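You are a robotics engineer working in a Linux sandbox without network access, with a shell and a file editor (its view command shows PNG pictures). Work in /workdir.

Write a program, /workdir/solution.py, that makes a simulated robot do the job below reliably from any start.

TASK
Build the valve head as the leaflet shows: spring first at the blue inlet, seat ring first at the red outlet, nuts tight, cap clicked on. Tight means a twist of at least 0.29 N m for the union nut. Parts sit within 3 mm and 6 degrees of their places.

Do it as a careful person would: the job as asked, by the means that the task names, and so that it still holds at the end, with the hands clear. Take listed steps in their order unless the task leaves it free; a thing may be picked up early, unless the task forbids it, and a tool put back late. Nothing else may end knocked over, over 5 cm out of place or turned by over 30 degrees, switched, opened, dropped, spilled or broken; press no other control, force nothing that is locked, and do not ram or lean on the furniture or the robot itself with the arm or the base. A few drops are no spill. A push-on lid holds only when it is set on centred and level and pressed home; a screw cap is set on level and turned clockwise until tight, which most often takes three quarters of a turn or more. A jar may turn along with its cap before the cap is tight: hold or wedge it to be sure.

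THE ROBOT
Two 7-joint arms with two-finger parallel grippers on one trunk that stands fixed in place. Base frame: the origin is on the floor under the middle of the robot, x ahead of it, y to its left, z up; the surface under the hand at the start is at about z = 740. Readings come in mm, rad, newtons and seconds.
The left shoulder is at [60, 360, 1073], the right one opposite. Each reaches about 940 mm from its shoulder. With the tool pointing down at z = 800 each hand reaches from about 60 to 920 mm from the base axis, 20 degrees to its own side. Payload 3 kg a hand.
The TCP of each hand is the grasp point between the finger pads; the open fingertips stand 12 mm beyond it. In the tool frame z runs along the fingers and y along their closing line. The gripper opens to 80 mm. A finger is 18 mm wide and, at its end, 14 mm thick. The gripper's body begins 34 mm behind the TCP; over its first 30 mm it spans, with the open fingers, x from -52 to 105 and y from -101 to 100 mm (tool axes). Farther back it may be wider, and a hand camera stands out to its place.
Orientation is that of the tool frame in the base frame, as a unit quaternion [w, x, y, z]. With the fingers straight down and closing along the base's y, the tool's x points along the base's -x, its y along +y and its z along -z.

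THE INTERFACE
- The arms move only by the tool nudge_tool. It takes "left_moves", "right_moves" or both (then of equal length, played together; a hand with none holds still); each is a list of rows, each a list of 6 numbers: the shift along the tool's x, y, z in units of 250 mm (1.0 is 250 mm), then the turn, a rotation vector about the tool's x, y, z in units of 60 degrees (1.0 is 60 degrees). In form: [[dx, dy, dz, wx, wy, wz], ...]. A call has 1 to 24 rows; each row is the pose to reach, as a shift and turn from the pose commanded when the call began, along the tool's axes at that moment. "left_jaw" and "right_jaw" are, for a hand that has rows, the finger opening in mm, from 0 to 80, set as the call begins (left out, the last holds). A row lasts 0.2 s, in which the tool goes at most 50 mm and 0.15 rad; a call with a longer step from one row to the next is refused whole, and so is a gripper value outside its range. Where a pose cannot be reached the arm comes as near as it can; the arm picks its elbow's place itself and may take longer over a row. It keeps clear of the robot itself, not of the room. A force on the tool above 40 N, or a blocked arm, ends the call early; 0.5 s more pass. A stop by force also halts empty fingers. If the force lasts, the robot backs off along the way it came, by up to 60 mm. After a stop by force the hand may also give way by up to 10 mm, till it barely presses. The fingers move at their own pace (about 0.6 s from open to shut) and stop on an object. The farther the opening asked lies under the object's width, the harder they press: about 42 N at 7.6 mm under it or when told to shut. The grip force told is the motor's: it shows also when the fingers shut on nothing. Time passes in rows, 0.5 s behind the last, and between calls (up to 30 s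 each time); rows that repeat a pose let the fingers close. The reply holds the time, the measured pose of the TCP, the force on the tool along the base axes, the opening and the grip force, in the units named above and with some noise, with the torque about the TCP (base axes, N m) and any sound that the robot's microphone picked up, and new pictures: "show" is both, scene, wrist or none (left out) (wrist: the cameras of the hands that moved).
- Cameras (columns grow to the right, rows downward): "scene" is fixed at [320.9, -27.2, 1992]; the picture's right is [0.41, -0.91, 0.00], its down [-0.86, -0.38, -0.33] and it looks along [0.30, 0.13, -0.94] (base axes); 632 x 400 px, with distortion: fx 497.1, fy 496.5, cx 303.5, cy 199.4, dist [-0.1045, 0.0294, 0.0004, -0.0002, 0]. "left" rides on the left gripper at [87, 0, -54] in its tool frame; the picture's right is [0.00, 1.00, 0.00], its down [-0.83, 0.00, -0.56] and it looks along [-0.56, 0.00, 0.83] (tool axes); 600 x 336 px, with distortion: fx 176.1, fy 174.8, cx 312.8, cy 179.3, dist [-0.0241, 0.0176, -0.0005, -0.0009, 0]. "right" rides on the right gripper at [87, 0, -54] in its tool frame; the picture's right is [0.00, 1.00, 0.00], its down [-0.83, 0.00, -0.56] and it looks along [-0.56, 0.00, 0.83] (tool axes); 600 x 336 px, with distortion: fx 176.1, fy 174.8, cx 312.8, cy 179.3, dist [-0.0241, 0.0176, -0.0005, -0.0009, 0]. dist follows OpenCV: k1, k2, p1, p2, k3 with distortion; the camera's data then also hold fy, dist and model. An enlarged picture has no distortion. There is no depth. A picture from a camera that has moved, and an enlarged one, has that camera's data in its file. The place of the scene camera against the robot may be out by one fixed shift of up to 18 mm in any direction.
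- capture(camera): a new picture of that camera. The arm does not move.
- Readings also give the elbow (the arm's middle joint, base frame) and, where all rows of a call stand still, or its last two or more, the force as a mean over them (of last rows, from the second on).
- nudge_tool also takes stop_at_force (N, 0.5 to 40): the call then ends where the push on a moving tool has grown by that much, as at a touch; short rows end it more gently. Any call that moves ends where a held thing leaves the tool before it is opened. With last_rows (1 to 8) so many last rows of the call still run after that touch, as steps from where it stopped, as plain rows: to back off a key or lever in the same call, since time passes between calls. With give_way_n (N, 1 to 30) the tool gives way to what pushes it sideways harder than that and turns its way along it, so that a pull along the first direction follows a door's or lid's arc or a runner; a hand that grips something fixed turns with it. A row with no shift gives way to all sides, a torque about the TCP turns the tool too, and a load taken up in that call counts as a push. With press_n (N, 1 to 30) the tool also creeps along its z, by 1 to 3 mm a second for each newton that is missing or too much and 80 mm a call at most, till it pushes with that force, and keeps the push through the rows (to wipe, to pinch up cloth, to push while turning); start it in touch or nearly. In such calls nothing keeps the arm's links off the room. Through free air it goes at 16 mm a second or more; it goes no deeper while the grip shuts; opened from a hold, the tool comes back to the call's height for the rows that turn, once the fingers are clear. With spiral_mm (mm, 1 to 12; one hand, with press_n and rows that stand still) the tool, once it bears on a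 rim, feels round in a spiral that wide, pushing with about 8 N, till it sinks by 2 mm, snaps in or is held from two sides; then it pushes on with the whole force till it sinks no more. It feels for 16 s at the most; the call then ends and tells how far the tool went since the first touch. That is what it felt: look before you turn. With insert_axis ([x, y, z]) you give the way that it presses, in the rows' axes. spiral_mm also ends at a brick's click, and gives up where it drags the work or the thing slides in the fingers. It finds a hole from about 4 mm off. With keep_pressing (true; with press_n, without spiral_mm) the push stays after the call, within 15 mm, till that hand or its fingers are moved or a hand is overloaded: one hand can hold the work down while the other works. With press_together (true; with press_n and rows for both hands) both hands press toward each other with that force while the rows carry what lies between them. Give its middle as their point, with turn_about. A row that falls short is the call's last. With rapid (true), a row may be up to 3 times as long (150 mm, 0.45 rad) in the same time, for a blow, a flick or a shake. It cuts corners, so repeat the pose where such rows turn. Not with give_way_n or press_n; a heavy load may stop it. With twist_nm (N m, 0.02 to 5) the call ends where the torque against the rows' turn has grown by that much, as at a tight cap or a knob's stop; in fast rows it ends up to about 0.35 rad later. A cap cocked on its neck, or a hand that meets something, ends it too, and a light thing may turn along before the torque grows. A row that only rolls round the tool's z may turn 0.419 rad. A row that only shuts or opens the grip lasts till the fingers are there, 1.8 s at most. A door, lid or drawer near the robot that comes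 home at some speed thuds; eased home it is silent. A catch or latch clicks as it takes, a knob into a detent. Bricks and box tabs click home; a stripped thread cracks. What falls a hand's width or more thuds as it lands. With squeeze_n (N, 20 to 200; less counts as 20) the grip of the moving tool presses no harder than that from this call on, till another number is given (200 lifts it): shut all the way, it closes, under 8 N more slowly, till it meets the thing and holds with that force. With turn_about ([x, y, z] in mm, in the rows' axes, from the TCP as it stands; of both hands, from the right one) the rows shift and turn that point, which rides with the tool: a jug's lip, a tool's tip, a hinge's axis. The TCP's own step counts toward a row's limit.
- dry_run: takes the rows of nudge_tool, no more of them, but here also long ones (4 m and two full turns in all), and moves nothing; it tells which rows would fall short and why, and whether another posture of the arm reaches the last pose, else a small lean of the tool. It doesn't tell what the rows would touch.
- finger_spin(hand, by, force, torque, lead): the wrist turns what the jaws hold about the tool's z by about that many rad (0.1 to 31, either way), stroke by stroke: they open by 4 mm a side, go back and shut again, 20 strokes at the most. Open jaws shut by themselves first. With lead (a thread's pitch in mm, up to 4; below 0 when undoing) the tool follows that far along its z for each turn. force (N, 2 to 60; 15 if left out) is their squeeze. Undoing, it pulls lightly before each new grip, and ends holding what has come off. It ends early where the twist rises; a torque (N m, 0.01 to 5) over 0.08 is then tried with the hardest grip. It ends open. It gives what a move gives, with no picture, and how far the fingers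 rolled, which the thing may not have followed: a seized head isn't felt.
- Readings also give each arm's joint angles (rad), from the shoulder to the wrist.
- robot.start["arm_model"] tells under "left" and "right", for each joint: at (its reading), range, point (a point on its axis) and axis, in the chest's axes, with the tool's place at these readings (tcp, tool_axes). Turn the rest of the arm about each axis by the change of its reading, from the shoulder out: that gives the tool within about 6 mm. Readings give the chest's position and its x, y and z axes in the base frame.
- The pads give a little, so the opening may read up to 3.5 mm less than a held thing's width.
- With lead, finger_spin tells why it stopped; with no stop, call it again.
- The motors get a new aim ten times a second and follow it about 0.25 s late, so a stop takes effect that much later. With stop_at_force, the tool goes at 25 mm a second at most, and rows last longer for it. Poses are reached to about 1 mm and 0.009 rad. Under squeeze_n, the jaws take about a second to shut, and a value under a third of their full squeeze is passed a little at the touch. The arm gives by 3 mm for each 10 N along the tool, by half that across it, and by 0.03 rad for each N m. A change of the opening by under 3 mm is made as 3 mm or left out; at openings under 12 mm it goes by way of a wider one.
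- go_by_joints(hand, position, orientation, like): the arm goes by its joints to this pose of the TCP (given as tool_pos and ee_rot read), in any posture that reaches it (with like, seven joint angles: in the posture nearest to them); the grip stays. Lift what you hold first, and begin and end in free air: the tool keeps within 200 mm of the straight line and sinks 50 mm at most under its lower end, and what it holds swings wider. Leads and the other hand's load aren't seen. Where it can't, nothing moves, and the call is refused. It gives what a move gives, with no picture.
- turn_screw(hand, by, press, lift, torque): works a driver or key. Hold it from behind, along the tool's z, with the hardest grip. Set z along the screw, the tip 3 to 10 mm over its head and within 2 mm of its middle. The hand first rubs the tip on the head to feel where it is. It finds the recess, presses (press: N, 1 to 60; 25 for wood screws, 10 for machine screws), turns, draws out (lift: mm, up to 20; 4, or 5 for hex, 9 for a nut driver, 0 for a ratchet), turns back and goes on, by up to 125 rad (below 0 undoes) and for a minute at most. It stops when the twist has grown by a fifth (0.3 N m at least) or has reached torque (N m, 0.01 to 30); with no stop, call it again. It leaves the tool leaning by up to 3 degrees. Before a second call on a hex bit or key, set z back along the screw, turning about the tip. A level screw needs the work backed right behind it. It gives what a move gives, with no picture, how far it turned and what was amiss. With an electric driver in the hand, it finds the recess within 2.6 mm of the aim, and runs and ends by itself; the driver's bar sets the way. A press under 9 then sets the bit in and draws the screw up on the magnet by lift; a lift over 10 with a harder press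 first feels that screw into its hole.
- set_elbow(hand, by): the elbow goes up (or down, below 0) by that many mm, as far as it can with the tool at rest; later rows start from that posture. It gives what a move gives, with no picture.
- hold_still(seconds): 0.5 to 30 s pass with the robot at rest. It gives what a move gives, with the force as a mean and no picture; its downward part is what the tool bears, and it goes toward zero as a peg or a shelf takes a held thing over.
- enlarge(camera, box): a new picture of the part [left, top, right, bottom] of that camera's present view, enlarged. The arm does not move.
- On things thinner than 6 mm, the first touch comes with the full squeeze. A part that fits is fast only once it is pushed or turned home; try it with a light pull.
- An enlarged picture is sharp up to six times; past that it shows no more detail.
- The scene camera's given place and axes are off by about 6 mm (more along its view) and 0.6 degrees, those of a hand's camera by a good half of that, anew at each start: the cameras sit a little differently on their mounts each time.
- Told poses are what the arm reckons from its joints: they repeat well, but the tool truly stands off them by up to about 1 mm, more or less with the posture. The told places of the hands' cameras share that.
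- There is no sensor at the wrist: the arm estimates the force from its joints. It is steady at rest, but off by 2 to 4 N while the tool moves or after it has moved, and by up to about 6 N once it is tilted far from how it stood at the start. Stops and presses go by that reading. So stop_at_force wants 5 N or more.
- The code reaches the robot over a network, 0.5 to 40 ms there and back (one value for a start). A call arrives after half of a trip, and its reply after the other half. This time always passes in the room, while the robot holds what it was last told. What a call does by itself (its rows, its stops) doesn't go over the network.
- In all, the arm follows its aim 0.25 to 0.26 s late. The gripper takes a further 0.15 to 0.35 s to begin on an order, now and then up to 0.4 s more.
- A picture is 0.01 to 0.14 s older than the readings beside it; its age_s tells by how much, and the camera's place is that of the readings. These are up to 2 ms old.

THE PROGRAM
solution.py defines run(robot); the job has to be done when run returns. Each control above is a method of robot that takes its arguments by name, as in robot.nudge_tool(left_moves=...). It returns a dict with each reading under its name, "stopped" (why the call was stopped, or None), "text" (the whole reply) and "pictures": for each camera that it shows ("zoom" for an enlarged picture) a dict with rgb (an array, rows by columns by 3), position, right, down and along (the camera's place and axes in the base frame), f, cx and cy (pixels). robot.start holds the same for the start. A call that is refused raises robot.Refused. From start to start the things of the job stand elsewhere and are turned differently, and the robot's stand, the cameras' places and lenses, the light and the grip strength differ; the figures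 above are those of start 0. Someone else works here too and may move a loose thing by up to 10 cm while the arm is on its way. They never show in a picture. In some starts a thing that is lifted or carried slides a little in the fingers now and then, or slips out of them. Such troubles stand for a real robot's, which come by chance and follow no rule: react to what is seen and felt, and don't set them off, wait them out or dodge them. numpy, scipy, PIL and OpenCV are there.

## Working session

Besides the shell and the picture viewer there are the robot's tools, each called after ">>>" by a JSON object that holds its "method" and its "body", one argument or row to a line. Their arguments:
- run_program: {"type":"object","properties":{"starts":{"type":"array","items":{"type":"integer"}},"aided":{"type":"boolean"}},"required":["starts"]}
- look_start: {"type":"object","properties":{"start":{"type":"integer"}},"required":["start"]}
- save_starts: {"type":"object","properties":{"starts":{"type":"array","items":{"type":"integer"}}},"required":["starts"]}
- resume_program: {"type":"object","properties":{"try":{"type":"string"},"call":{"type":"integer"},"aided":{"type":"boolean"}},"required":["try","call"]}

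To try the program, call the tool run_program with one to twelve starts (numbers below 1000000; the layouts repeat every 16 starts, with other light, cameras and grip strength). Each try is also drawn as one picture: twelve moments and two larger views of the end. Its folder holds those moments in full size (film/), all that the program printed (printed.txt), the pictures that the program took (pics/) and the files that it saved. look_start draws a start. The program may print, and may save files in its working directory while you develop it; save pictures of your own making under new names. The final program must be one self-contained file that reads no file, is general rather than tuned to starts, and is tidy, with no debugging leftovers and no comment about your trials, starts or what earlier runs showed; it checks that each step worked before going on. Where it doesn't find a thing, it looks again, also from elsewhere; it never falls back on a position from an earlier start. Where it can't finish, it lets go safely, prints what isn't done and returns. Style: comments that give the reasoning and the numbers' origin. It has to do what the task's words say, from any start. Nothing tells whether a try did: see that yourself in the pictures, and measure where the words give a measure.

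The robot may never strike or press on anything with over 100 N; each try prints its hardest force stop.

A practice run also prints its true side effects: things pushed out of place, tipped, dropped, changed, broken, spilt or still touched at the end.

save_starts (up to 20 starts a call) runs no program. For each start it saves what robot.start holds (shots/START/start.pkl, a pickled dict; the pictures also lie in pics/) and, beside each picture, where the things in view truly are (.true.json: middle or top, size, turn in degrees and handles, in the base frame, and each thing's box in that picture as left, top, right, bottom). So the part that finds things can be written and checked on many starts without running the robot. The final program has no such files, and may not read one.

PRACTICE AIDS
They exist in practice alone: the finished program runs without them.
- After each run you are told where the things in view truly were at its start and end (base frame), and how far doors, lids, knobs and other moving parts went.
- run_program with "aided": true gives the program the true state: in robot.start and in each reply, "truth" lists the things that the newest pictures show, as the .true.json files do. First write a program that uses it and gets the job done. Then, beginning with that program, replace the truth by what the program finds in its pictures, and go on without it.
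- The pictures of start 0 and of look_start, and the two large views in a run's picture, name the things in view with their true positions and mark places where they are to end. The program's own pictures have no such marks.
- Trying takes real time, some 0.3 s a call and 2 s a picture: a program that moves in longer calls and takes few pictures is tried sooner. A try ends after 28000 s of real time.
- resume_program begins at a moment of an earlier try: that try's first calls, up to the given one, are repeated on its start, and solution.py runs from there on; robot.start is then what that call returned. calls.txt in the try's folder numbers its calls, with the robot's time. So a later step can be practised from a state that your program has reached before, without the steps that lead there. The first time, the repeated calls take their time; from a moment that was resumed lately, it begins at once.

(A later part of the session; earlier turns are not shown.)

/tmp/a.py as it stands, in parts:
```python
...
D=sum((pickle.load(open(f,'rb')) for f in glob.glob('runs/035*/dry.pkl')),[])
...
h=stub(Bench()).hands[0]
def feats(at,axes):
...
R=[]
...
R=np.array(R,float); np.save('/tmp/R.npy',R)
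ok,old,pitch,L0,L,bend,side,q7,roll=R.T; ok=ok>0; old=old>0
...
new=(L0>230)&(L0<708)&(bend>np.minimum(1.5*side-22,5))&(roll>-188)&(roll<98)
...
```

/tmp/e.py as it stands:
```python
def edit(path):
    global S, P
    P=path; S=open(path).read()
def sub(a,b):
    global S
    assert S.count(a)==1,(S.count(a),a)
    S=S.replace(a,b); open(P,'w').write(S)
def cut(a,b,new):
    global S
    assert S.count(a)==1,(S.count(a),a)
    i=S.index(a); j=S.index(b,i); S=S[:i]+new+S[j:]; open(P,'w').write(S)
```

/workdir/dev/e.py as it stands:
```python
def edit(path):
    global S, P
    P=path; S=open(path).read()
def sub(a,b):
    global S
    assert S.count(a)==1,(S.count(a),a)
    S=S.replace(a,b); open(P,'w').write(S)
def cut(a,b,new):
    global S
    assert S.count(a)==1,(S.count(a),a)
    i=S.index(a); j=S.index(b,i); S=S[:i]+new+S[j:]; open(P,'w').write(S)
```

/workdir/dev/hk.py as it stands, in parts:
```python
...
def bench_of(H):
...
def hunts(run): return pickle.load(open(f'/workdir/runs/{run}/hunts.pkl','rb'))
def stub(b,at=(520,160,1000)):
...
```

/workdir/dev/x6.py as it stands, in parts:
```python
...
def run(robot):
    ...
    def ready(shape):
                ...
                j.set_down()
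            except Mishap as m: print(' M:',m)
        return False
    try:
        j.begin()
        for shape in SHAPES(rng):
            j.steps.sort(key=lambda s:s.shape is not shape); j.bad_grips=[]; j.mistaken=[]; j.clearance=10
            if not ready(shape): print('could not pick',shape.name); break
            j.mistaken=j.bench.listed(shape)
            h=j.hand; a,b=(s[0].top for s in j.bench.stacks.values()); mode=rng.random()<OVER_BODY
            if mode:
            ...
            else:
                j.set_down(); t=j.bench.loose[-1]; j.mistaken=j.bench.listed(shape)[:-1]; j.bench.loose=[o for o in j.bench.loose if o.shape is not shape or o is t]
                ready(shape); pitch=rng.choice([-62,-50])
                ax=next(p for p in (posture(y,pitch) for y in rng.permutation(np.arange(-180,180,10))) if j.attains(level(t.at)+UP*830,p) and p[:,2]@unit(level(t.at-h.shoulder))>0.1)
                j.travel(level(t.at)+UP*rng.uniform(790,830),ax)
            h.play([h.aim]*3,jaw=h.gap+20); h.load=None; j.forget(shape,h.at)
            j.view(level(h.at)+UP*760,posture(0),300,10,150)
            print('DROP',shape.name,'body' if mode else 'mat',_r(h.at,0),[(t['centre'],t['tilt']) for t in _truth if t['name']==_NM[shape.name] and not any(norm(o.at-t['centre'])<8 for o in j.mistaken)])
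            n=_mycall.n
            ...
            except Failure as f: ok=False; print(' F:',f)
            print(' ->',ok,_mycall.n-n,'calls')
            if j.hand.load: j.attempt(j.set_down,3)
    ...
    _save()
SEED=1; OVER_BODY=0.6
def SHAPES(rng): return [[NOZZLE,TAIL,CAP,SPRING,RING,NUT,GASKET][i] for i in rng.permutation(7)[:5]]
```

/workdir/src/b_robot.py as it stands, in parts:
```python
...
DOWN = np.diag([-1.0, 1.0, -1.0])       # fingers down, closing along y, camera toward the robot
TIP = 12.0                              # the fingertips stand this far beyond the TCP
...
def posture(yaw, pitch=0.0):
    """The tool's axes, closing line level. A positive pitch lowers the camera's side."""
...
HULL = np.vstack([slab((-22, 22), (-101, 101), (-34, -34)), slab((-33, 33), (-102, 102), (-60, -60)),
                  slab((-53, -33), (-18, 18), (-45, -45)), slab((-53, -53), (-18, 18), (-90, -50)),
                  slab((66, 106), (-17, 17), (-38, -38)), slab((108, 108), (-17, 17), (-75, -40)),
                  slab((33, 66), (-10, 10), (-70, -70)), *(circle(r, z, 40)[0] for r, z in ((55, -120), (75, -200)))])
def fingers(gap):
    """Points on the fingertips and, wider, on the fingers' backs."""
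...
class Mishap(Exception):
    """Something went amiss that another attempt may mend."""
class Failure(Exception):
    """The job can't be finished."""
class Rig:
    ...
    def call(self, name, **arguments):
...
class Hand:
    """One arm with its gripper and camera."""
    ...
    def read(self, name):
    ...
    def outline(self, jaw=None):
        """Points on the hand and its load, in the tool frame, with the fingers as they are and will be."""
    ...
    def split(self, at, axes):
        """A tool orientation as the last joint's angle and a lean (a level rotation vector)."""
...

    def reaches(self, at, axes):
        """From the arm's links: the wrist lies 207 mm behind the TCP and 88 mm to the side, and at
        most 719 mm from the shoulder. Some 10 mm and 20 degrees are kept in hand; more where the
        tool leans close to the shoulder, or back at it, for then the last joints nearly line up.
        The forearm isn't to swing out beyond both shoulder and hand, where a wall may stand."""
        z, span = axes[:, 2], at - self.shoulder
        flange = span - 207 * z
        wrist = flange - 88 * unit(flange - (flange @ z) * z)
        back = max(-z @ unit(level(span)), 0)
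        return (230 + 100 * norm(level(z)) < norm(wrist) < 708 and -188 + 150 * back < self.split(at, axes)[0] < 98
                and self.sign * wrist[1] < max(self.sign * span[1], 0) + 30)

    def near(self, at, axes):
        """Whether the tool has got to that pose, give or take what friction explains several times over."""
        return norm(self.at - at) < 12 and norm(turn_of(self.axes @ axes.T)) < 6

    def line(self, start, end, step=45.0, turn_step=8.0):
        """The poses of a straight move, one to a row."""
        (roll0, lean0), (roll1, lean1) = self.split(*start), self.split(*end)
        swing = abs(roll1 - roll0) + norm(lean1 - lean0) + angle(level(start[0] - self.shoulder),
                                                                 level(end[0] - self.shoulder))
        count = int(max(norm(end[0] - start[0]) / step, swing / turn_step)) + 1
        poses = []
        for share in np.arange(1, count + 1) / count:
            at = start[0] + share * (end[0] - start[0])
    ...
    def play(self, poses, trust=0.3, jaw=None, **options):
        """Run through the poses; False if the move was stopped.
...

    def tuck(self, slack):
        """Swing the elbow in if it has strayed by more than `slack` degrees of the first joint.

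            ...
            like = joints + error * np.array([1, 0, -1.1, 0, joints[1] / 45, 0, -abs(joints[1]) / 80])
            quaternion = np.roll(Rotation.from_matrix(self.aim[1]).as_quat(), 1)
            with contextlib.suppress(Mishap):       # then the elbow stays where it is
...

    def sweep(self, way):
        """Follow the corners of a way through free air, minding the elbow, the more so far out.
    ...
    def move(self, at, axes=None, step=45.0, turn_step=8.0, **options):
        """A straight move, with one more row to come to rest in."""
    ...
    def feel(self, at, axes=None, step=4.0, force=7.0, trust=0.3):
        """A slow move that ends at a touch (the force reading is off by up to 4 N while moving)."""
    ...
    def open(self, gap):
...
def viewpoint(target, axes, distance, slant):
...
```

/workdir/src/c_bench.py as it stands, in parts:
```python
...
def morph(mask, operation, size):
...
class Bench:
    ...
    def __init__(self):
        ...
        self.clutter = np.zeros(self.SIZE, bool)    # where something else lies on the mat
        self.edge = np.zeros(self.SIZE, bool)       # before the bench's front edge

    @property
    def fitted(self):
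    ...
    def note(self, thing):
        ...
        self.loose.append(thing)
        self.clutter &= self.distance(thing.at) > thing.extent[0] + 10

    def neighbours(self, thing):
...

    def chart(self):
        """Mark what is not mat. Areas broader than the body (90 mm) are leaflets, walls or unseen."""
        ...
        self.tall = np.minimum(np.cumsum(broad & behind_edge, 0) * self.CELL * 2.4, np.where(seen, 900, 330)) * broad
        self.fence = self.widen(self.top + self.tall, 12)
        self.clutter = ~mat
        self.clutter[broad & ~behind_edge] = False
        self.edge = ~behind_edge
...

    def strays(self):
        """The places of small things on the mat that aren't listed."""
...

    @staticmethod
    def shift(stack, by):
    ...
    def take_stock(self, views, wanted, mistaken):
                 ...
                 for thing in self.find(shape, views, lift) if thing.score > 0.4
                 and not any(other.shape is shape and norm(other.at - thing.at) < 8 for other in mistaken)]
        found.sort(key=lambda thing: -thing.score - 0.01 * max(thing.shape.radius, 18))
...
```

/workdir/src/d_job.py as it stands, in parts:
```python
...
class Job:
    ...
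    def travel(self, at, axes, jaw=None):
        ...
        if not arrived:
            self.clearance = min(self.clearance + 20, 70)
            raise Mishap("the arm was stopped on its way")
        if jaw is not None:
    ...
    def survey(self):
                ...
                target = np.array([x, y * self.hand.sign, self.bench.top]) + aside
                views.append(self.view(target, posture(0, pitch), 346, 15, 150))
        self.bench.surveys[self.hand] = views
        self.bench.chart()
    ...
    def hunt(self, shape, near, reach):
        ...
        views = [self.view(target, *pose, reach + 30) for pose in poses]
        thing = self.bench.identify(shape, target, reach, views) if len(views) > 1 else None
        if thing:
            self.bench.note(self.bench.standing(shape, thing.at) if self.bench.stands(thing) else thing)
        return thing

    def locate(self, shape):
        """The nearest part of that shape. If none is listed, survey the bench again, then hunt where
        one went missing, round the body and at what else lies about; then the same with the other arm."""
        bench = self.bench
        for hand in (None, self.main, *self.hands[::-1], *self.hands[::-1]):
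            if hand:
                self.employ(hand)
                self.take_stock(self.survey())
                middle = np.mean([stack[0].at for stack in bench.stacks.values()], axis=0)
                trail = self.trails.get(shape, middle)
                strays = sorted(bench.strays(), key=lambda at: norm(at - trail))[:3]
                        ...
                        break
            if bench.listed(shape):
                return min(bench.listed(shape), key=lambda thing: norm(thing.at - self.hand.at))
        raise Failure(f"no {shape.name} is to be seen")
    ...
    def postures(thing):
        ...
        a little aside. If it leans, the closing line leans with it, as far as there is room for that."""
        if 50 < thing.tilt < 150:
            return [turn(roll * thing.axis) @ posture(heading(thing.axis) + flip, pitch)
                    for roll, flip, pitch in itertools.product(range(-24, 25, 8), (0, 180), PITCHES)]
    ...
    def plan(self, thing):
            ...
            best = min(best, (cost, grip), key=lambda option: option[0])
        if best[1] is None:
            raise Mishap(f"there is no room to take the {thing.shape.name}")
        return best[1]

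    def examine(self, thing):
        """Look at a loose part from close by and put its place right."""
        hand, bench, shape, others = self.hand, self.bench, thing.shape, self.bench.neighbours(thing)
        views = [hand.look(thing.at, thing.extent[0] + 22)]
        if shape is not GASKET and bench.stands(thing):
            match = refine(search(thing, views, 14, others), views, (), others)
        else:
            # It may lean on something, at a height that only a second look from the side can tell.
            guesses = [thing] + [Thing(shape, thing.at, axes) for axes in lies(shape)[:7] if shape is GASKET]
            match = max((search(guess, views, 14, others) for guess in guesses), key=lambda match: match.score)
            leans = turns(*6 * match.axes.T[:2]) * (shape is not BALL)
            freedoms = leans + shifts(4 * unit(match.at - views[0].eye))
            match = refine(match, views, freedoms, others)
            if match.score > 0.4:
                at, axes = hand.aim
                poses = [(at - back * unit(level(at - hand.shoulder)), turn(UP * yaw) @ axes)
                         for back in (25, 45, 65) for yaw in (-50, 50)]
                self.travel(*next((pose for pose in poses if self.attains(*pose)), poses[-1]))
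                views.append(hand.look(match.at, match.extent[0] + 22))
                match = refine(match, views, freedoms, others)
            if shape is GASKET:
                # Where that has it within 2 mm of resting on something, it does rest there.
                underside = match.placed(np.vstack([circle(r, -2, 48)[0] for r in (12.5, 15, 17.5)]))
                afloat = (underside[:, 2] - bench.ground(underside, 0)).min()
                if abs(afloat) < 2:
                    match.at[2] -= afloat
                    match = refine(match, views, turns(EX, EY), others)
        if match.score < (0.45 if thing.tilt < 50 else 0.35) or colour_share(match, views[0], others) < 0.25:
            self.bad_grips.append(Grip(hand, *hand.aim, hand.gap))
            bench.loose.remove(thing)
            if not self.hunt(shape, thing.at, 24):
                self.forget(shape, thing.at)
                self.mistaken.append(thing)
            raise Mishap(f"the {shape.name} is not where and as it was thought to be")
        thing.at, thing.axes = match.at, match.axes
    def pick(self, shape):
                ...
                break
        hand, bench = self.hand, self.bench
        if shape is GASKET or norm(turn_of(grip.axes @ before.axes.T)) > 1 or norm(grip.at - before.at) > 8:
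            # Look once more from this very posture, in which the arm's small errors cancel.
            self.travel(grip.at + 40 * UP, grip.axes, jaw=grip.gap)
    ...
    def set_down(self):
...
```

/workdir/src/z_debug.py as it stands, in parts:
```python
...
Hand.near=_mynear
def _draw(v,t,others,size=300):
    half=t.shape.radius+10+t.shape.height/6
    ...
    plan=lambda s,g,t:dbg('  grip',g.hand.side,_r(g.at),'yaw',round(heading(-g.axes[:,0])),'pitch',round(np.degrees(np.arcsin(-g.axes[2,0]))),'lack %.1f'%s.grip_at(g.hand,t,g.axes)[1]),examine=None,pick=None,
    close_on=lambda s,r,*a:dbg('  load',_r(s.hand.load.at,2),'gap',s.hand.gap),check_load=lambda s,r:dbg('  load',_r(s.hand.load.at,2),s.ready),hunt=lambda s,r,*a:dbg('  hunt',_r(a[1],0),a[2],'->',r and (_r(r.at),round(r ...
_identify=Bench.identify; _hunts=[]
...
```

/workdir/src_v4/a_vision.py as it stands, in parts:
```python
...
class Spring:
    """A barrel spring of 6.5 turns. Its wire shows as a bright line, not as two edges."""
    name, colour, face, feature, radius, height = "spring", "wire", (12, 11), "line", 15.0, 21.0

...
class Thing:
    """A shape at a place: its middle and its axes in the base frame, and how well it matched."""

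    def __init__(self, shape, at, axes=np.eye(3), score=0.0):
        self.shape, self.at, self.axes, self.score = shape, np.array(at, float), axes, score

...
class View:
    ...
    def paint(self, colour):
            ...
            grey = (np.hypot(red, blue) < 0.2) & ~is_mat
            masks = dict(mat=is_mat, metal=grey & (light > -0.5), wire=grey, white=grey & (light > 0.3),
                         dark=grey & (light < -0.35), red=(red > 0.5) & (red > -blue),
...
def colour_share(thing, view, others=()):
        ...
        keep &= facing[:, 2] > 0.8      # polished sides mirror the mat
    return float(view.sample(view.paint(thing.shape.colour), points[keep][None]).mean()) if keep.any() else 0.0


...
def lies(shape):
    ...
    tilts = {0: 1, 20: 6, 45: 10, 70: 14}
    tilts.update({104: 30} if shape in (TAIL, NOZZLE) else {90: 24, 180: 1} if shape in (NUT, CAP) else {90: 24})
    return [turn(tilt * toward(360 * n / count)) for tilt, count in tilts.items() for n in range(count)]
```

```bash
cd /workdir; cat >> /tmp/a.py <<'EOF'
print('=====')
keep=[]
for at,yaw,pitch,n,t in D:
    keep.append(abs(h.split(at,posture(yaw))[0]+heading(at-h.shoulder))<172)
keep=np.array(keep)
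print('kept',keep.sum(),'ok',(ok&keep).sum(),'old false',(old&~ok&keep).sum(),(old&keep).sum(),'new false',(new&~ok&keep).sum(),(new&keep).sum())
print('pitch L0 L bend side q7 roll')
for i in np.where(keep&~ok&(L0<712))[0]: print(R[i,2:].round().astype(int),new[i],re.sub(r'.*?\(row \d+: ','',D[i][4],1)[:70].replace('at its end (1 is at the shoulder)',''))
print('ok but refused:')
for i in np.where(keep&ok&~new&(L0<708)&(roll>-188)&(roll<98))[0]: print(R[i,[2,3,5,6]].round().astype(int),end=' ')
EOF
python /tmp/a.py 2>&1 | sed -n '/=====/,$p' | cut -c1-2500
```

```text
=====
kept 845 ok 840 old false 0 710 new false 0 680
pitch L0 L bend side q7 roll
[ -62  339  339  -77    5 -155 -172] False joint 5 ; short by 5.0 mm and 0.087 r
[ -25  168  168  -38   11 -148 -159] False joint 4, 6, 7 ; short by 17.0 mm and 
[ -62  258  258 -112    7 -161 -177] False the arm would meet the robot's body; short by 11.0 mm and 0.227 rad; n
ok but refused:
[-48 664   3  29] [ 20 301 -10  10] [ 25 296  -3  23] [ 32 247 -38  24] [ 32 301 -28  19] [ 25 351 -25   4] [ 25 227 -32   6] [-48 347 -22  45] [ 32 415 -13  24] [-62 672 -15  38] [-32 301 -10  30] [ 25 420  -7  13] [-62 351 -80  20] [ 20 314 -22   7] [-62 259 -74  42] [-52 403 -32  42] [-48 653  -8  18] [-62 361 -71  29] [-52 502   3  50] [ 25 266 -35   0] [-32 435 -21  15] [ 32 245  -6  32] [ 32 361 -27   8] [ 32 501  -6  22] [-52 285 -42  41] [ 32 389   5  31] [ 32 485  -4  21] [-40 344   3  40] [-40 239  -3  39] [-40 448 -34   5] [ 20 335  -4  13] [-52 613  -9  34] [-20 242 -15  18] [ 32 414 -18   6] [ 25 314 -21   7] [-52 451 -25  42] [-25 384  -2  23] [-20 224 -11  15] [ 32 414 -18  10] [-52 433 -18  46] [-52 556 -23  33] [-32 271 -27  19] [-48 487  -3  45] [-62 329 -75  27] [-32 453 -14  11] [-32 215 -38  21] [ 25 346 -10  16] [-62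 520 -24  53] [ 20 218  -7  20] [ 20 268   2  20] [-52 507 -24  39] [-40 292 -31  32] [-62 585 -41  10] [-40 338 -20  36] [ 25 277 -17  15] [ 20 330   2  17] [ 32 263 -45  19] [ 25 320   1  25] [ 25 236 -23  21] [-48 364 -16  45] [-48 558 -14  30] [ 20 204 -20   7] [-40 343  -2  40] [ 20 239 -20  11] [-40 233 -62  23] [-48 417 -31  35] [-20 353  -4  17] [-32 416  -9  27] [ 25 392 -11  11] [-52 672  -1  29] [ 32 410 -18  18] [ 32 342  -3  32] [-62 429 -58  27] [-20 268 -21   9] [ 25 323 -14  15] [-52 665  -7  23] [-52 454 -35  35] [-62 298 -33  59] [-40 539   2  33] [-32 313  -8  29] [-10 215 -17   5] [ 25 346  -9  20] [-32 509  -7  19] [-20 308  -6  18] [ 32 305 -29  22] [-62 521  -9  60] [-40 318 -56   8] [ 32 226 -65   4] [ 32 163 -34  24] [ 32 359  -1  30] [ 32 292 -44   4] [-40 513   3  35] [ 32 209 -44  10] [-32 335 -32  17] [-48 473 -11  40] [-52 229 -77  29] [ 32 418 -20  12] [ 20 276   1  20] [ 20 344 -12  12] [-52 242 -83   6] [-48 636   2  35] [-32 224  -5  31] [-40 440 -19  31] [ 32 324 -11  28] [ 20 315 -15   8] [ 32 370 -18  24] [ 25 242 -22  14] [ 32 353 -24   5] [-48 579 -18  22] [ 32 516   3  26] [-52 219 -64  44] [-48 627  -4  32] [ 32 317 -29   3] [-52 486 -29  33] [ 32 480   3  29] [-52 319   1  52] [ 20 296 -16   4] [-25 381   0  20] [-52 386 -27  45] [ 25 380 -12  14] [-32 486  -4  24] [-62 367 -32  56] [ 20 366   4  19] [ 25 349  -9  22] [ 32 414 -14  20] [ 20 339  -9  16] [-48 524 -28   7] [ 32 270 -27  28] [ 32 391   3  29] [ 20 312  -3  20] [-40 292 -51  19] [-48 361 -20  43] [-52 649  -5  34] 
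```

```bash
cd /workdir; cat > /tmp/ed.py <<'EOF'
exec(open('/workdir/dev/e.py').read())
edit('/workdir/src/a_vision.py')
sub('''name, colour, face, feature, radius, height = "spring", "wire",''','''name, colour, face, feature, radius, height = "spring", "grey",''')
sub('wire=grey,','grey=grey,')
sub('''    """A shape at a place: its middle and its axes in the base frame, and how well it matched."""

''','''    """A shape at a place: its middle and its axes in the base frame, and how well it matched."""
    certain = False     # whether it has been made out from several sides at close range

''')
sub('''    return float(view.sample(view.paint(thing.shape.colour), points[keep][None]).mean()) if keep.any() else 0.0
''','''    colour = "grey" if thing.shape.colour == "white" and 30 < thing.tilt < 150 else thing.shape.colour    # in shade
    return float(view.sample(view.paint(colour), points[keep][None]).mean()) if keep.any() else 0.0
''')
cut('''    tilts.update({104: 30}''','''    return [turn(tilt *''','''    tilts.update({104: 30} if shape in (TAIL, NOZZLE) else {90: 24})
    tilts.update({135: 10, 160: 6, 180: 1} if shape in (NUT, CAP) else {})
''')

edit('/workdir/src/b_robot.py')
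cut('    def reaches(self, at, axes):','    def near(self','''    def reaches(self, at, axes):
        """Whether the arm gets there with its elbow up, judged from its links: 327 mm to the elbow,
        393 to the wrist, then 88 aside and 207 along the tool. Some 10 mm and degrees are kept in hand."""
        z, span = axes[:, 2], at - self.shoulder
        out = unit(level(span - 207 * z))
        wrist = span - 207 * z - 88 * unit(out - (out @ z) * z)
        length, out = norm(wrist), unit(level(wrist))
        # The forearm isn't to swing out beyond both shoulder and hand, where a wall may stand.
        if not 230 + 100 * norm(level(z)) < length < 708 or self.sign * wrist[1] > max(self.sign * span[1], 0) + 30:
            return False
        # The forearm's axis is 12 degrees steeper than the line from elbow to wrist. The tool can
        # lean outward by 33 degrees more than that axis, but only as long as it doesn't lean aside too.
        slope = angle(wrist, -UP) - np.degrees(np.arccos((length ** 2 + 393 ** 2 - 327 ** 2) / (786 * length))) - 12
        across = np.cross(out, UP)
        bend = slope - np.degrees(np.arctan2(z @ out, -z[2]))
        if bend < min(1.5 * abs(90 - angle(z, across)) - 22, 5):
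            return False
        # Leaning aside turns the forearm, and the last joint has to make up for that.
        upright = turn_onto(z, -UP)
        twist = heading(upright @ turn(slope * across) @ -UP) - heading(span) if bend > 5 else 0
        roll = self.split(at, axes)[0]
        return -188 < roll < 98 and -195 < roll - self.sign * ((twist + 180) % 360 - 180) < 105

''')
sub('''    def sweep(self, way):''','''    def unwind(self, at):
        """Go up and over to a place in free air, and there take a posture like the one at the start."""
        for corner in (level(self.at) + UP * max(at[2], self.at[2]), at):
            self.move(corner, self.axes)
        self.go_by_joints(at, DOWN, self.rig.robot.start[f"{self.side}_joint angles"])
        self.aim = self.at, self.axes

    def sweep(self, way):''')
cut('''            quaternion = np.roll(''','''    def unwind(''','''            self.go_by_joints(*self.aim, np.radians(like))

''')
sub('''    def tuck(self, slack):''','''    def go_by_joints(self, at, axes, like):
        quaternion = np.roll(Rotation.from_matrix(axes).as_quat(), 1)
        with contextlib.suppress(Mishap):       # then the arm stays as it is
            self.rig.call("go_by_joints", hand=self.side, position=at.tolist(), orientation=quaternion.tolist(),
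                          like=np.asarray(like, float).tolist())

    def tuck(self, slack):''')

edit('/workdir/src/c_bench.py')
sub('''        self.edge = np.zeros(self.SIZE, bool)       # before the bench's front edge
''','''        self.edge = np.zeros(self.SIZE, bool)       # before the bench's front edge
        self.bare = np.zeros(self.SIZE, bool)       # where there has been mat, or a part of this job
''')
sub('''        self.clutter &= self.distance(thing.at) > thing.extent[0] + 10
''','''        under = self.distance(thing.at) < thing.extent[0] + 10
        self.clutter &= ~under
        self.bare |= under
''')
sub('''        self.fence = self.widen(self.top + self.tall, 12)
''','''        self.fence = self.widen(self.top + self.tall, 12)
        self.bare |= morph(self.cover(views) < 0.2, cv2.MORPH_ERODE, (5, 5))
''')
sub('''    def chart(self):''','''    def cover(self, views):
        """The share of the views in which something hides the mat, at the height of a part's middle."""
        seen = sum(view.shows(self.cells(10)) for view in views)
        return 1 - sum(self.from_above(view, "mat", 10) for view in views) / np.maximum(seen, 1)

    def chart(self):''')
cut('    def strays(self):','    @staticmethod','''    def strays(self, views):
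        """The places where something that isn't listed has come to lie on the mat."""
        seen = np.any([view.shows(self.cells(10)) for view in views], axis=0)
        new = self.cover(views) * seen * self.bare * (self.heights(6, 0) <= self.top + 1)
        new = ndimage.gaussian_filter(new, 3)
        return list(self.cells(0)[(new > 0.25) & (new == ndimage.maximum_filter(new, 25))])

    def room(self, without=None):
        """How far each cell is from anything that isn't bare mat."""
        free = (self.heights(0, without=without) <= self.top + 1) & ~self.edge
        return ndimage.distance_transform_edt(free) * self.CELL

''')
sub('''and norm(other.at - thing.at) < 8 for other in mistaken)]''','''and norm(level(other.at - thing.at)) < 9 for other in mistaken)]''')

edit('/workdir/src/d_job.py')
sub('''            self.clearance = min(self.clearance + 20, 70)
''','''            if self.clearance > 10:
                hand.unwind(self.lookout(hand))
            self.clearance = min(self.clearance + 20, 50)
''')
sub('''                views.append(self.view(target, posture(0, pitch), 346, 15, 150))
''','''                axes = posture(0, pitch)
                if self.bench.overlap(self.bench.fence, viewpoint(target, axes, 346, 15), axes, HULL) < 40:
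                    views.append(self.view(target, axes, 346, 15, 150))
''')
cut('''        thing = self.bench.identify(shape, target''','    def locate(','''        thing = self.bench.identify(shape, target, reach, views) if len(views) > 1 else None
        if thing:
            thing = self.bench.standing(shape, thing.at) if self.bench.stands(thing) else thing
            thing.certain = True
            self.bench.note(thing)
        return thing

    def doubt(self, thing):
        """Look for a listed part anew from close by."""
        self.bench.loose.remove(thing)
        if not self.hunt(thing.shape, thing.at, 24):
            self.forget(thing.shape, thing.at)
            self.mistaken.append(thing)

''')
cut('''        """The nearest part of that shape.''','            if bench.listed(shape):\n','''        """The nearest part of that shape. If none is listed, survey the bench again, then hunt at what
        is new on the mat, where the part went missing and round the body; then the same with the other arm."""
        bench = self.bench
        for hand in (None, self.main, *self.hands[::-1], *self.hands[::-1]):
            if hand:
                self.employ(hand)
                views = self.survey()
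                self.take_stock(views)
                ports = [stack[0].at for stack in bench.stacks.values()]
                trail = self.trails.get(shape, ports[0])
                places = [(at, 28) for at in sorted(bench.strays(views), key=lambda at: norm(at - trail))[:3]]
                places += [(at, 58) for at in sorted(ports, key=lambda at: norm(at - trail))]
                places += [(trail, 50)] * all(norm(level(at - trail)) > 40 for at in ports)
                for near, reach in places:
                    if bench.listed(shape) or self.hunt(shape, near, reach):
                        break
''')
sub('if 50 < thing.tilt < 150:\n            return [turn(roll','if 50 < thing.tilt < 130:\n            return [turn(roll')
cut('''        if best[1] is None:
''','    def examine(','''        if best[1] is None:
            (self.shove if thing.certain else self.doubt)(thing)
            raise Mishap(f"there was no room to take the {thing.shape.name}")
        return best[1]

    def shove(self, thing):
        """Push a part by 80 mm with the shut fingers, the way that leaves it the most room."""
        bench, tool = self.bench, np.vstack([HULL, fingers(0)])
        narrow, wide, room = bench.heights(0, 0, thing), bench.heights(3, 0, thing), bench.room(thing)
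        skin = thing.placed(thing.shape.outline(300 * UP)[0])
        options = []
        for hand, bearing, yaw, pitch in itertools.product(self.hands, range(0, 360, 15), range(0, 360, 90),
                                                           (0, 20, -20)):
            way, axes = toward(bearing), posture(bearing + yaw, pitch)
            tips = fingers(0)[fingers(0)[:, 2] == TIP] @ axes.T
            start = thing.at + way * (((skin - thing.at) @ way).min() - (tips @ way).max() - 4)
            start -= UP * (tips[:, 2].min() + 0.5 * thing.extent[1])
            line = [start + way * share for share in range(0, 81, 10)]
            rise = max(0, *(bench.overlap(wide, at, axes, tool) + 1 for at in line))
            if rise < thing.extent[1] and all(hand.reaches(at + 20 * UP, axes) for at in line[::8]):
                path = skin + (np.array(line) - start)[:, None]
                blocked = (narrow[bench.cell(path)] > path[..., 2] + 4).mean()
                cost = (600 * blocked - min(room[bench.cell(thing.at + 76 * way)], 60) + rise + abs(pitch) / 4
                        + 10 * (hand is not self.hand) + 0.02 * abs(hand.split(start, axes)[0])
                        + 30 * sum(norm(bad.at - start) < 20 for bad in self.bad_grips))
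                options.append((cost, Grip(hand, start + rise * UP, axes, 0), way))
        if not options:
            raise Failure(f"the {thing.shape.name} lies where the fingers can't get at it")
        _, push, way = min(options, key=lambda option: option[0])
        self.bad_grips.append(push)
        self.employ(push.hand)
        self.travel(push.at + 40 * UP, push.axes, jaw=0)
        if self.hand.feel(push.at, step=3):
            self.hand.feel(push.at + 80 * way, step=3)
            self.hand.move(self.hand.aim[0] - 4 * way)
        self.forget(thing.shape, self.hand.at + 30 * way)

''')
cut('''        if match.score < (0.45 if thing.tilt < 50''','''            raise Mishap(f"the {shape.name} is not where''','''        likely = match.score > 0.5 and colour_share(match, views[0], others) > 0.25
        if not (likely or thing.certain and match.score > 0.35):
            self.bad_grips.append(Grip(hand, *hand.aim, hand.gap))
            self.doubt(thing)
''')
sub('''        hand, bench = self.hand, self.bench
        room = ndimage.distance_transform_edt((bench.heights(0) <= bench.top + 1) & ~bench.edge) * bench.CELL
''','''        hand, bench, room = self.hand, self.bench, self.bench.room()
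''')
edit('/workdir/src/z_debug.py')
sub("set_down=None,","set_down=None,shove=None,doubt=None,")
sub('''def _draw(v,t''','''_strays=Bench.strays
def _mystrays(self,views):
    r=_strays(self,views); dbg('  strays',[_r(a[:2],0) for a in r]); return r
Bench.strays=_mystrays
_sweep=Hand.sweep
def _mysweep(self,way):
    r=_sweep(self,way); a=angle(self.axes[:,2],-UP)
    if a>23: dbg('  LEAN',round(a),'roll',round(self.split(self.at,self.axes)[0]),self.reaches(self.at,self.axes),'joints',_r(np.degrees(self.read("joint angles")),0))
    return r
Hand.sweep=_mysweep
def _draw(v,t''')
edit('/workdir/dev/x6.py')
cut("                ax=next(p for p","            h.play([h.aim]*3","""                ax=next((p for p in (posture(y,pitch) for y in rng.permutation(np.arange(-180,180,10))) if j.attains(level(t.at)+UP*800,p)),posture(0))
                j.travel(level(t.at)+UP*rng.uniform(790,830),ax)
""")
sub("            j.mistaken=j.bench.listed(shape)\n","            twins=j.bench.listed(shape)\n")
sub("j.set_down(); t=j.bench.loose[-1]; j.mistaken=j.bench.listed(shape)[:-1]; j.bench.loose=[o for o in j.bench.loose if o.shape is not shape or o is t]\n                ready(shape); pitch","j.set_down(); t=j.bench.loose[-1]\n                ready(shape); twins=j.bench.listed(shape); pitch")
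sub("h.load=None; j.forget(shape,h.at)\n","h.load=None; j.forget(shape,h.at); TW[:]=twins\n")
sub("for o in j.mistaken)])","for o in twins)])")
sub("            print(' ->',ok","            TW[:]=[]; print(' ->',ok")
sub("SEED=1; OVER_BODY=0.6","""SEED=1; OVER_BODY=0.65; TW=[]
_listed=Bench.listed; _take=Job.take_stock
def _ts(self,views):
    Bench.listed=_listed; _take(self,views)
    Bench.listed=lambda b,shape:[t for t in _listed(b,shape) if not any(norm(level(t.at-o.at))<12 for o in TW)]
Job.take_stock=_ts""")
sub("j.bad_grips=[]; j.mistaken=[]","j.bad_grips=[]; j.mistaken=[]; TW[:]=[]")
sub("            except Mishap as m: print(' M:',m)\n","            except Mishap as m:\n                dbg('PRINT  M:',m)\n                if _<5: print(' M:',str(m)[-38:])\n")
EOF
python /tmp/ed.py && ./mk.sh dev/x6.py && awk 'length>120{print FILENAME": "FNR}' src/[a-d]*.py; cat > /tmp/b.py <<'EOF'
exec(open('/tmp/a.py').read().split("R=[]")[0])
import time; t0=time.time(); n=0;bad=0
for at,yaw,pitch,_,t in D:
    ax=posture(yaw,pitch); L0,L,bend,side,q7,roll=feats(at,ax); r=h.reaches(at,ax); n+=r
    e=(L0>230+100*norm(level(ax[:,2])))and L0<708 and bend>min(1.5*side-22,5) and -188<roll<98 and -195<q7<105
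    if r and not e: bad+=1; print(round(q7),round(roll),round(bend),round(side),round(L0),end=' | ')
print(n,bad)
H=[h for h in hunts('034_start12') if h['shape']=='nozzle'][-1]; b,V=bench_of(H); t=b.identify(NOZZLE,H['near'],H['reach'],V); b.note(t); t.certain=True; j=stub(b)
def emp(h): raise SystemExit((j.bad_grips[-1].at,heading(-j.bad_grips[-1].axes[:,0]),h.side,time.time()-t0))
j.employ=emp; t0=time.time(); j.plan(t)
EOF
python /tmp/b.py 2>&1 | tail -3 | cut -c1-1500
```

```text
1960 solution.py
  File "/workdir/src/d_job.py", line 366, in shove
    raise Failure(f"the {thing.shape.name} lies where the fingers can't get at it")
Failure: the nozzle lies where the fingers can't get at it
```

```bash
cd /workdir; cat >> /tmp/b.py <<'EOF'
EOF
sed -i 's/^j.employ=emp.*$//' /tmp/b.py; cat >> /tmp/b.py <<'EOF'
wide=b.heights(3,0,t); tool=np.vstack([HULL,fingers(0)])
for bearing in (90,270,45,0):
  for yaw in (0,90):
    way,axes=toward(bearing),posture(bearing+yaw); skin=t.placed(t.shape.outline(300*UP)[0]); tips=fingers(0)[fingers(0)[:,2]==TIP]@axes.T
    start=t.at+way*(((skin-t.at)@way).min()-(tips@way).max()-4); start-=UP*(tips[:,2].min()+0.5*t.extent[1])
    print(bearing,yaw,start.round(),[round(b.overlap(wide,start+way*s,axes,tool)) for s in range(0,81,10)])
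print([(o.shape.name,o.at.round()) for o in b.loose])
EOF
python /tmp/b.py 2>&1 | tail -12 | cut -c1-1200
```

```text
[('every row is in reach', 872), ('left hand would fall short: row #, #, #, #, # (row #: joint # at its end (# is at the shoulder); short by # mm and # rad; another posture of the arm r', 21), ('left hand would fall short: row #, #, #, # (row #: joint # at its end (# is at the shoulder); short by # mm and # rad; another posture of the arm reac', 19), ('left hand would fall short: row #, #, #, #, #, # (row #: joint # at its end (# is at the shoulder); short by # mm and # rad; another posture of the ar', 18), ('left hand would fall short: row #, #, # (row #: joint # at its end (# is at the shoulder); short by # mm and # rad; another posture of the arm reaches', 17), ('left hand would fall short: row #, # (row #: joint # at its end (# is at the shoulder); short by # mm and # rad; another posture of the arm reaches th', 16), ('left hand would fall short: row #, #, #, #, #, #, # (row #: joint # at its end (# is at the shoulder); short by # mm and # rad; another posture of the', 10), ('left hand would fall short: row #, #, #, #, #, #, #, # (row #: joint # at its end (# is at the shoulder); short by # mm and # rad; another posture of ', 5), ('left hand would fall short: row #, #, #, #, #,
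639 0
90 0 [670. -97. 751.] [41, 30, 30, 30, 30, 30, 30, 22, 22]
90 90 [ 670. -103.  751.] [11, 11, 30, 30, 30, 30, 30, 11, 11]
270 0 [670. -14. 751.] [22, 22, 30, 30, 30, 30, 30, 30, 41]
270 90 [670.  -8. 751.] [18, 18, 18, 30, 30, 30, 30, 30, 30]
45 0 [639. -84. 751.] [68, 30, 30, 30, 30, 22, 22, 22, 18]
45 90 [634. -89. 751.] [68, 68, 41, 30, 30, 30, 22, 22, 22]
0 0 [641. -53. 751.] [41, 30, 30, 18, 18, 18, 18, 18, 18]
0 90 [635. -53. 751.] [41, 41, 30, 30, 30, 22, 22, 22, 22]
[('ball', array([530.,  86., 752.])), ('union nut', array([527., 408., 750.])), ('union nut', array([418., 260., 750.])), ('ball', array([628., 252., 752.])), ('gasket', array([739.,  61., 754.])), ('cap', array([766., 333., 750.])), ('gasket', array([740., 121., 754.])), ('hose tail', array([463., 133., 763.])), ('nozzle', array([670., -53., 751.]))]
```

```bash
cd /workdir; cat > /tmp/ed.py <<'EOF'
exec(open('/workdir/dev/e.py').read())
edit('/workdir/src/d_job.py')
cut('    def shove(self, thing):','    def examine(','''    def shove(self, thing):
        """Push a part by 30 to 80 mm with the shut fingers, the way that leaves it the most room."""
        bench, tool, tips = self.bench, np.vstack([HULL, fingers(0)]), fingers(0)[fingers(0)[:, 2] == TIP]
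        narrow, wide, room = bench.heights(0, 0, thing), bench.heights(2, 0, thing), bench.room(thing)
        skin = thing.placed(thing.shape.outline(300 * UP)[0])
        options = []
        for bearing, yaw, pitch, aside in itertools.product(range(0, 360, 15), range(0, 360, 90),
                                                            (0, 20, -20, -35), (0, 8, -8)):
            way, axes = toward(bearing), posture(bearing + yaw, pitch)
            behind = ((skin - thing.at) @ way).min() - (tips @ axes.T @ way).max() - 4
            start = (thing.at + behind * way + aside * np.cross(UP, way) - level(TIP * axes[:, 2]) + way * (
                TIP * axes[:, 2] @ way) - UP * ((tips @ axes[2]).min() + thing.extent[1] / 2))
            steps = np.outer(np.arange(0, 81, 10), way)
            rises = np.maximum.accumulate([max(bench.overlap(wide, start + step, axes, tool) + 1, 0) for step in steps])
            steps = steps[rises < 0.8 * thing.extent[1]]
            for hand in self.hands if len(steps) > 3 else ():
                if hand.reaches(start + 40 * UP, axes) and hand.reaches(start + steps[-1], axes):
                    path = skin + steps[:, None]
                    cost = (600 * (narrow[bench.cell(path)] > path[..., 2] + 4).mean() + abs(pitch) / 4 + abs(aside)
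                            - min(room[bench.cell(thing.at + steps[-1])], 60) + 10 * (hand is not self.hand)
                            + 30 * sum(norm(bad.at - start) < 20 for bad in self.bad_grips))
                    options.append((cost, Grip(hand, start + rises[len(steps) - 1] * UP, axes, 0), steps[-1]))
        if not options:
            raise Failure(f"the {thing.shape.name} lies where the fingers can't get at it")
        _, push, step = min(options, key=lambda option: option[0])
        self.bad_grips.append(push)
        self.employ(push.hand)
        self.travel(push.at + 40 * UP, push.axes, jaw=0)
        if self.hand.feel(push.at, step=3):
            self.hand.feel(push.at + step, step=3)
            self.hand.move(self.hand.aim[0] - 4 * unit(step))
        self.forget(thing.shape, thing.at + step)

''')
sub('''            behind = ((skin - thing.at) @ way).min() - (tips @ axes.T @ way).max() - 4
            start = (thing.at + behind * way + aside * np.cross(UP, way) - level(TIP * axes[:, 2]) + way * (
                TIP * axes[:, 2] @ way) - UP * ((tips @ axes[2]).min() + thing.extent[1] / 2))
''','''            pads = (tips - TIP * UP) @ axes.T
            behind = ((skin - thing.at) @ way).min() - (pads @ way).max() - 5
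            start = (thing.at + behind * way + aside * np.cross(UP, way) - TIP * axes[:, 2]
                     - UP * (pads[:, 2].min() + thing.extent[1] / 2))
''')
EOF
python /tmp/ed.py; cat > /tmp/b.py <<'EOF'
exec(open('/workdir/dev/hk.py').read())
import time
H=[h for h in hunts('034_start12') if h['shape']=='nozzle'][-1]; b,V=bench_of(H); t=b.identify(NOZZLE,H['near'],H['reach'],V); b.note(t); t.certain=True; j=stub(b)
class Go(Exception): pass
def emp(h): g=j.bad_grips[-1]; raise Go(('shove',g.at.round(),round(heading(-g.axes[:,0])),round(angle(g.axes[:,2],-UP)),h.side))
j.employ=emp; j.doubt=None
def test(t):
    j.bad_grips=[]
    try: g=j.plan(t); return 'grip'
    except Go as e: return e.args[0]
    except Failure as e: return 'FAIL'
t0=time.time(); print(test(t),time.time()-t0); b.loose.remove(t)
rng=np.random.default_rng(0); import collections; C=collections.Counter()
a,c=(s[0].at for s in b.stacks.values())
for n in range(90):
    shape=[NOZZLE,TAIL,CAP,SPRING,RING,NUT,GASKET,BALL][n%8]
    for _ in range(3000):
        ax=turn(toward(rng.uniform(0,360))*({NOZZLE:104,TAIL:103}.get(shape,90)*(rng.random()<0.6 and shape not in (BALL,GASKET,NUT))))
        t=Thing(shape,(a+c)/2+[rng.uniform(-70,70),rng.uniform(-110,110),0],ax); P=t.placed(shape.outline(300*UP)[0]) if shape is not BALL else t.at+11*unit(rng.normal(size=(200,3)))
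        g=b.ground(P,0); dz=(g-P[:,2]).max(); t.at[2]+=dz
        if g.max()<b.top+1 and b.ground(P,4).max()>b.top+1 or g.max()==g.min()==b.top+28: break
    t.certain=True; b.note(t); r=test(t); b.loose.remove(t); C[r if isinstance(r,str) else 'shove']+=1
    if r=='FAIL': print(shape.name,(t.at-(a+c)/2).round(),t.axis.round(1))
print(C)
EOF
python /tmp/b.py 2>&1 | tail -32 | cut -c1-200
```

```text
('shove', array([665.,  -6., 770.]), 15, 0, 'left') 2.0780608654022217
Counter({'grip': 64, 'shove': 26})
```

```bash
cd /workdir; cat > /tmp/ed.py <<'EOF'
exec(open('/workdir/dev/e.py').read())
edit('/workdir/src/d_job.py')
cut('''            steps = steps[rises < 0.8''','''        if not options:''','''            low = rises < 0.8 * thing.extent[1]
            for hand in self.hands if low.sum() > 3 else ():
                step, rise, path = steps[low][-1], rises[low][-1], skin + steps[low, None]
                if hand.reaches(start + 40 * UP, axes) and hand.reaches(start + step, axes):
                    cost = (600 * (narrow[bench.cell(path)] > path[..., 2] + 4).mean() + abs(pitch) / 4 + abs(aside)
                            + rise - min(room[bench.cell(thing.at + step)], 60) + 10 * (hand is not self.hand)
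                            + 30 * sum(norm(level(bad.at - start)) < 20 for bad in self.bad_grips))
                    options.append((cost, Grip(hand, start + rise * UP, axes, 0), step))
''')
EOF
python /tmp/ed.py; ./mk.sh dev/x6.py
```

```text
1962 solution.py
```

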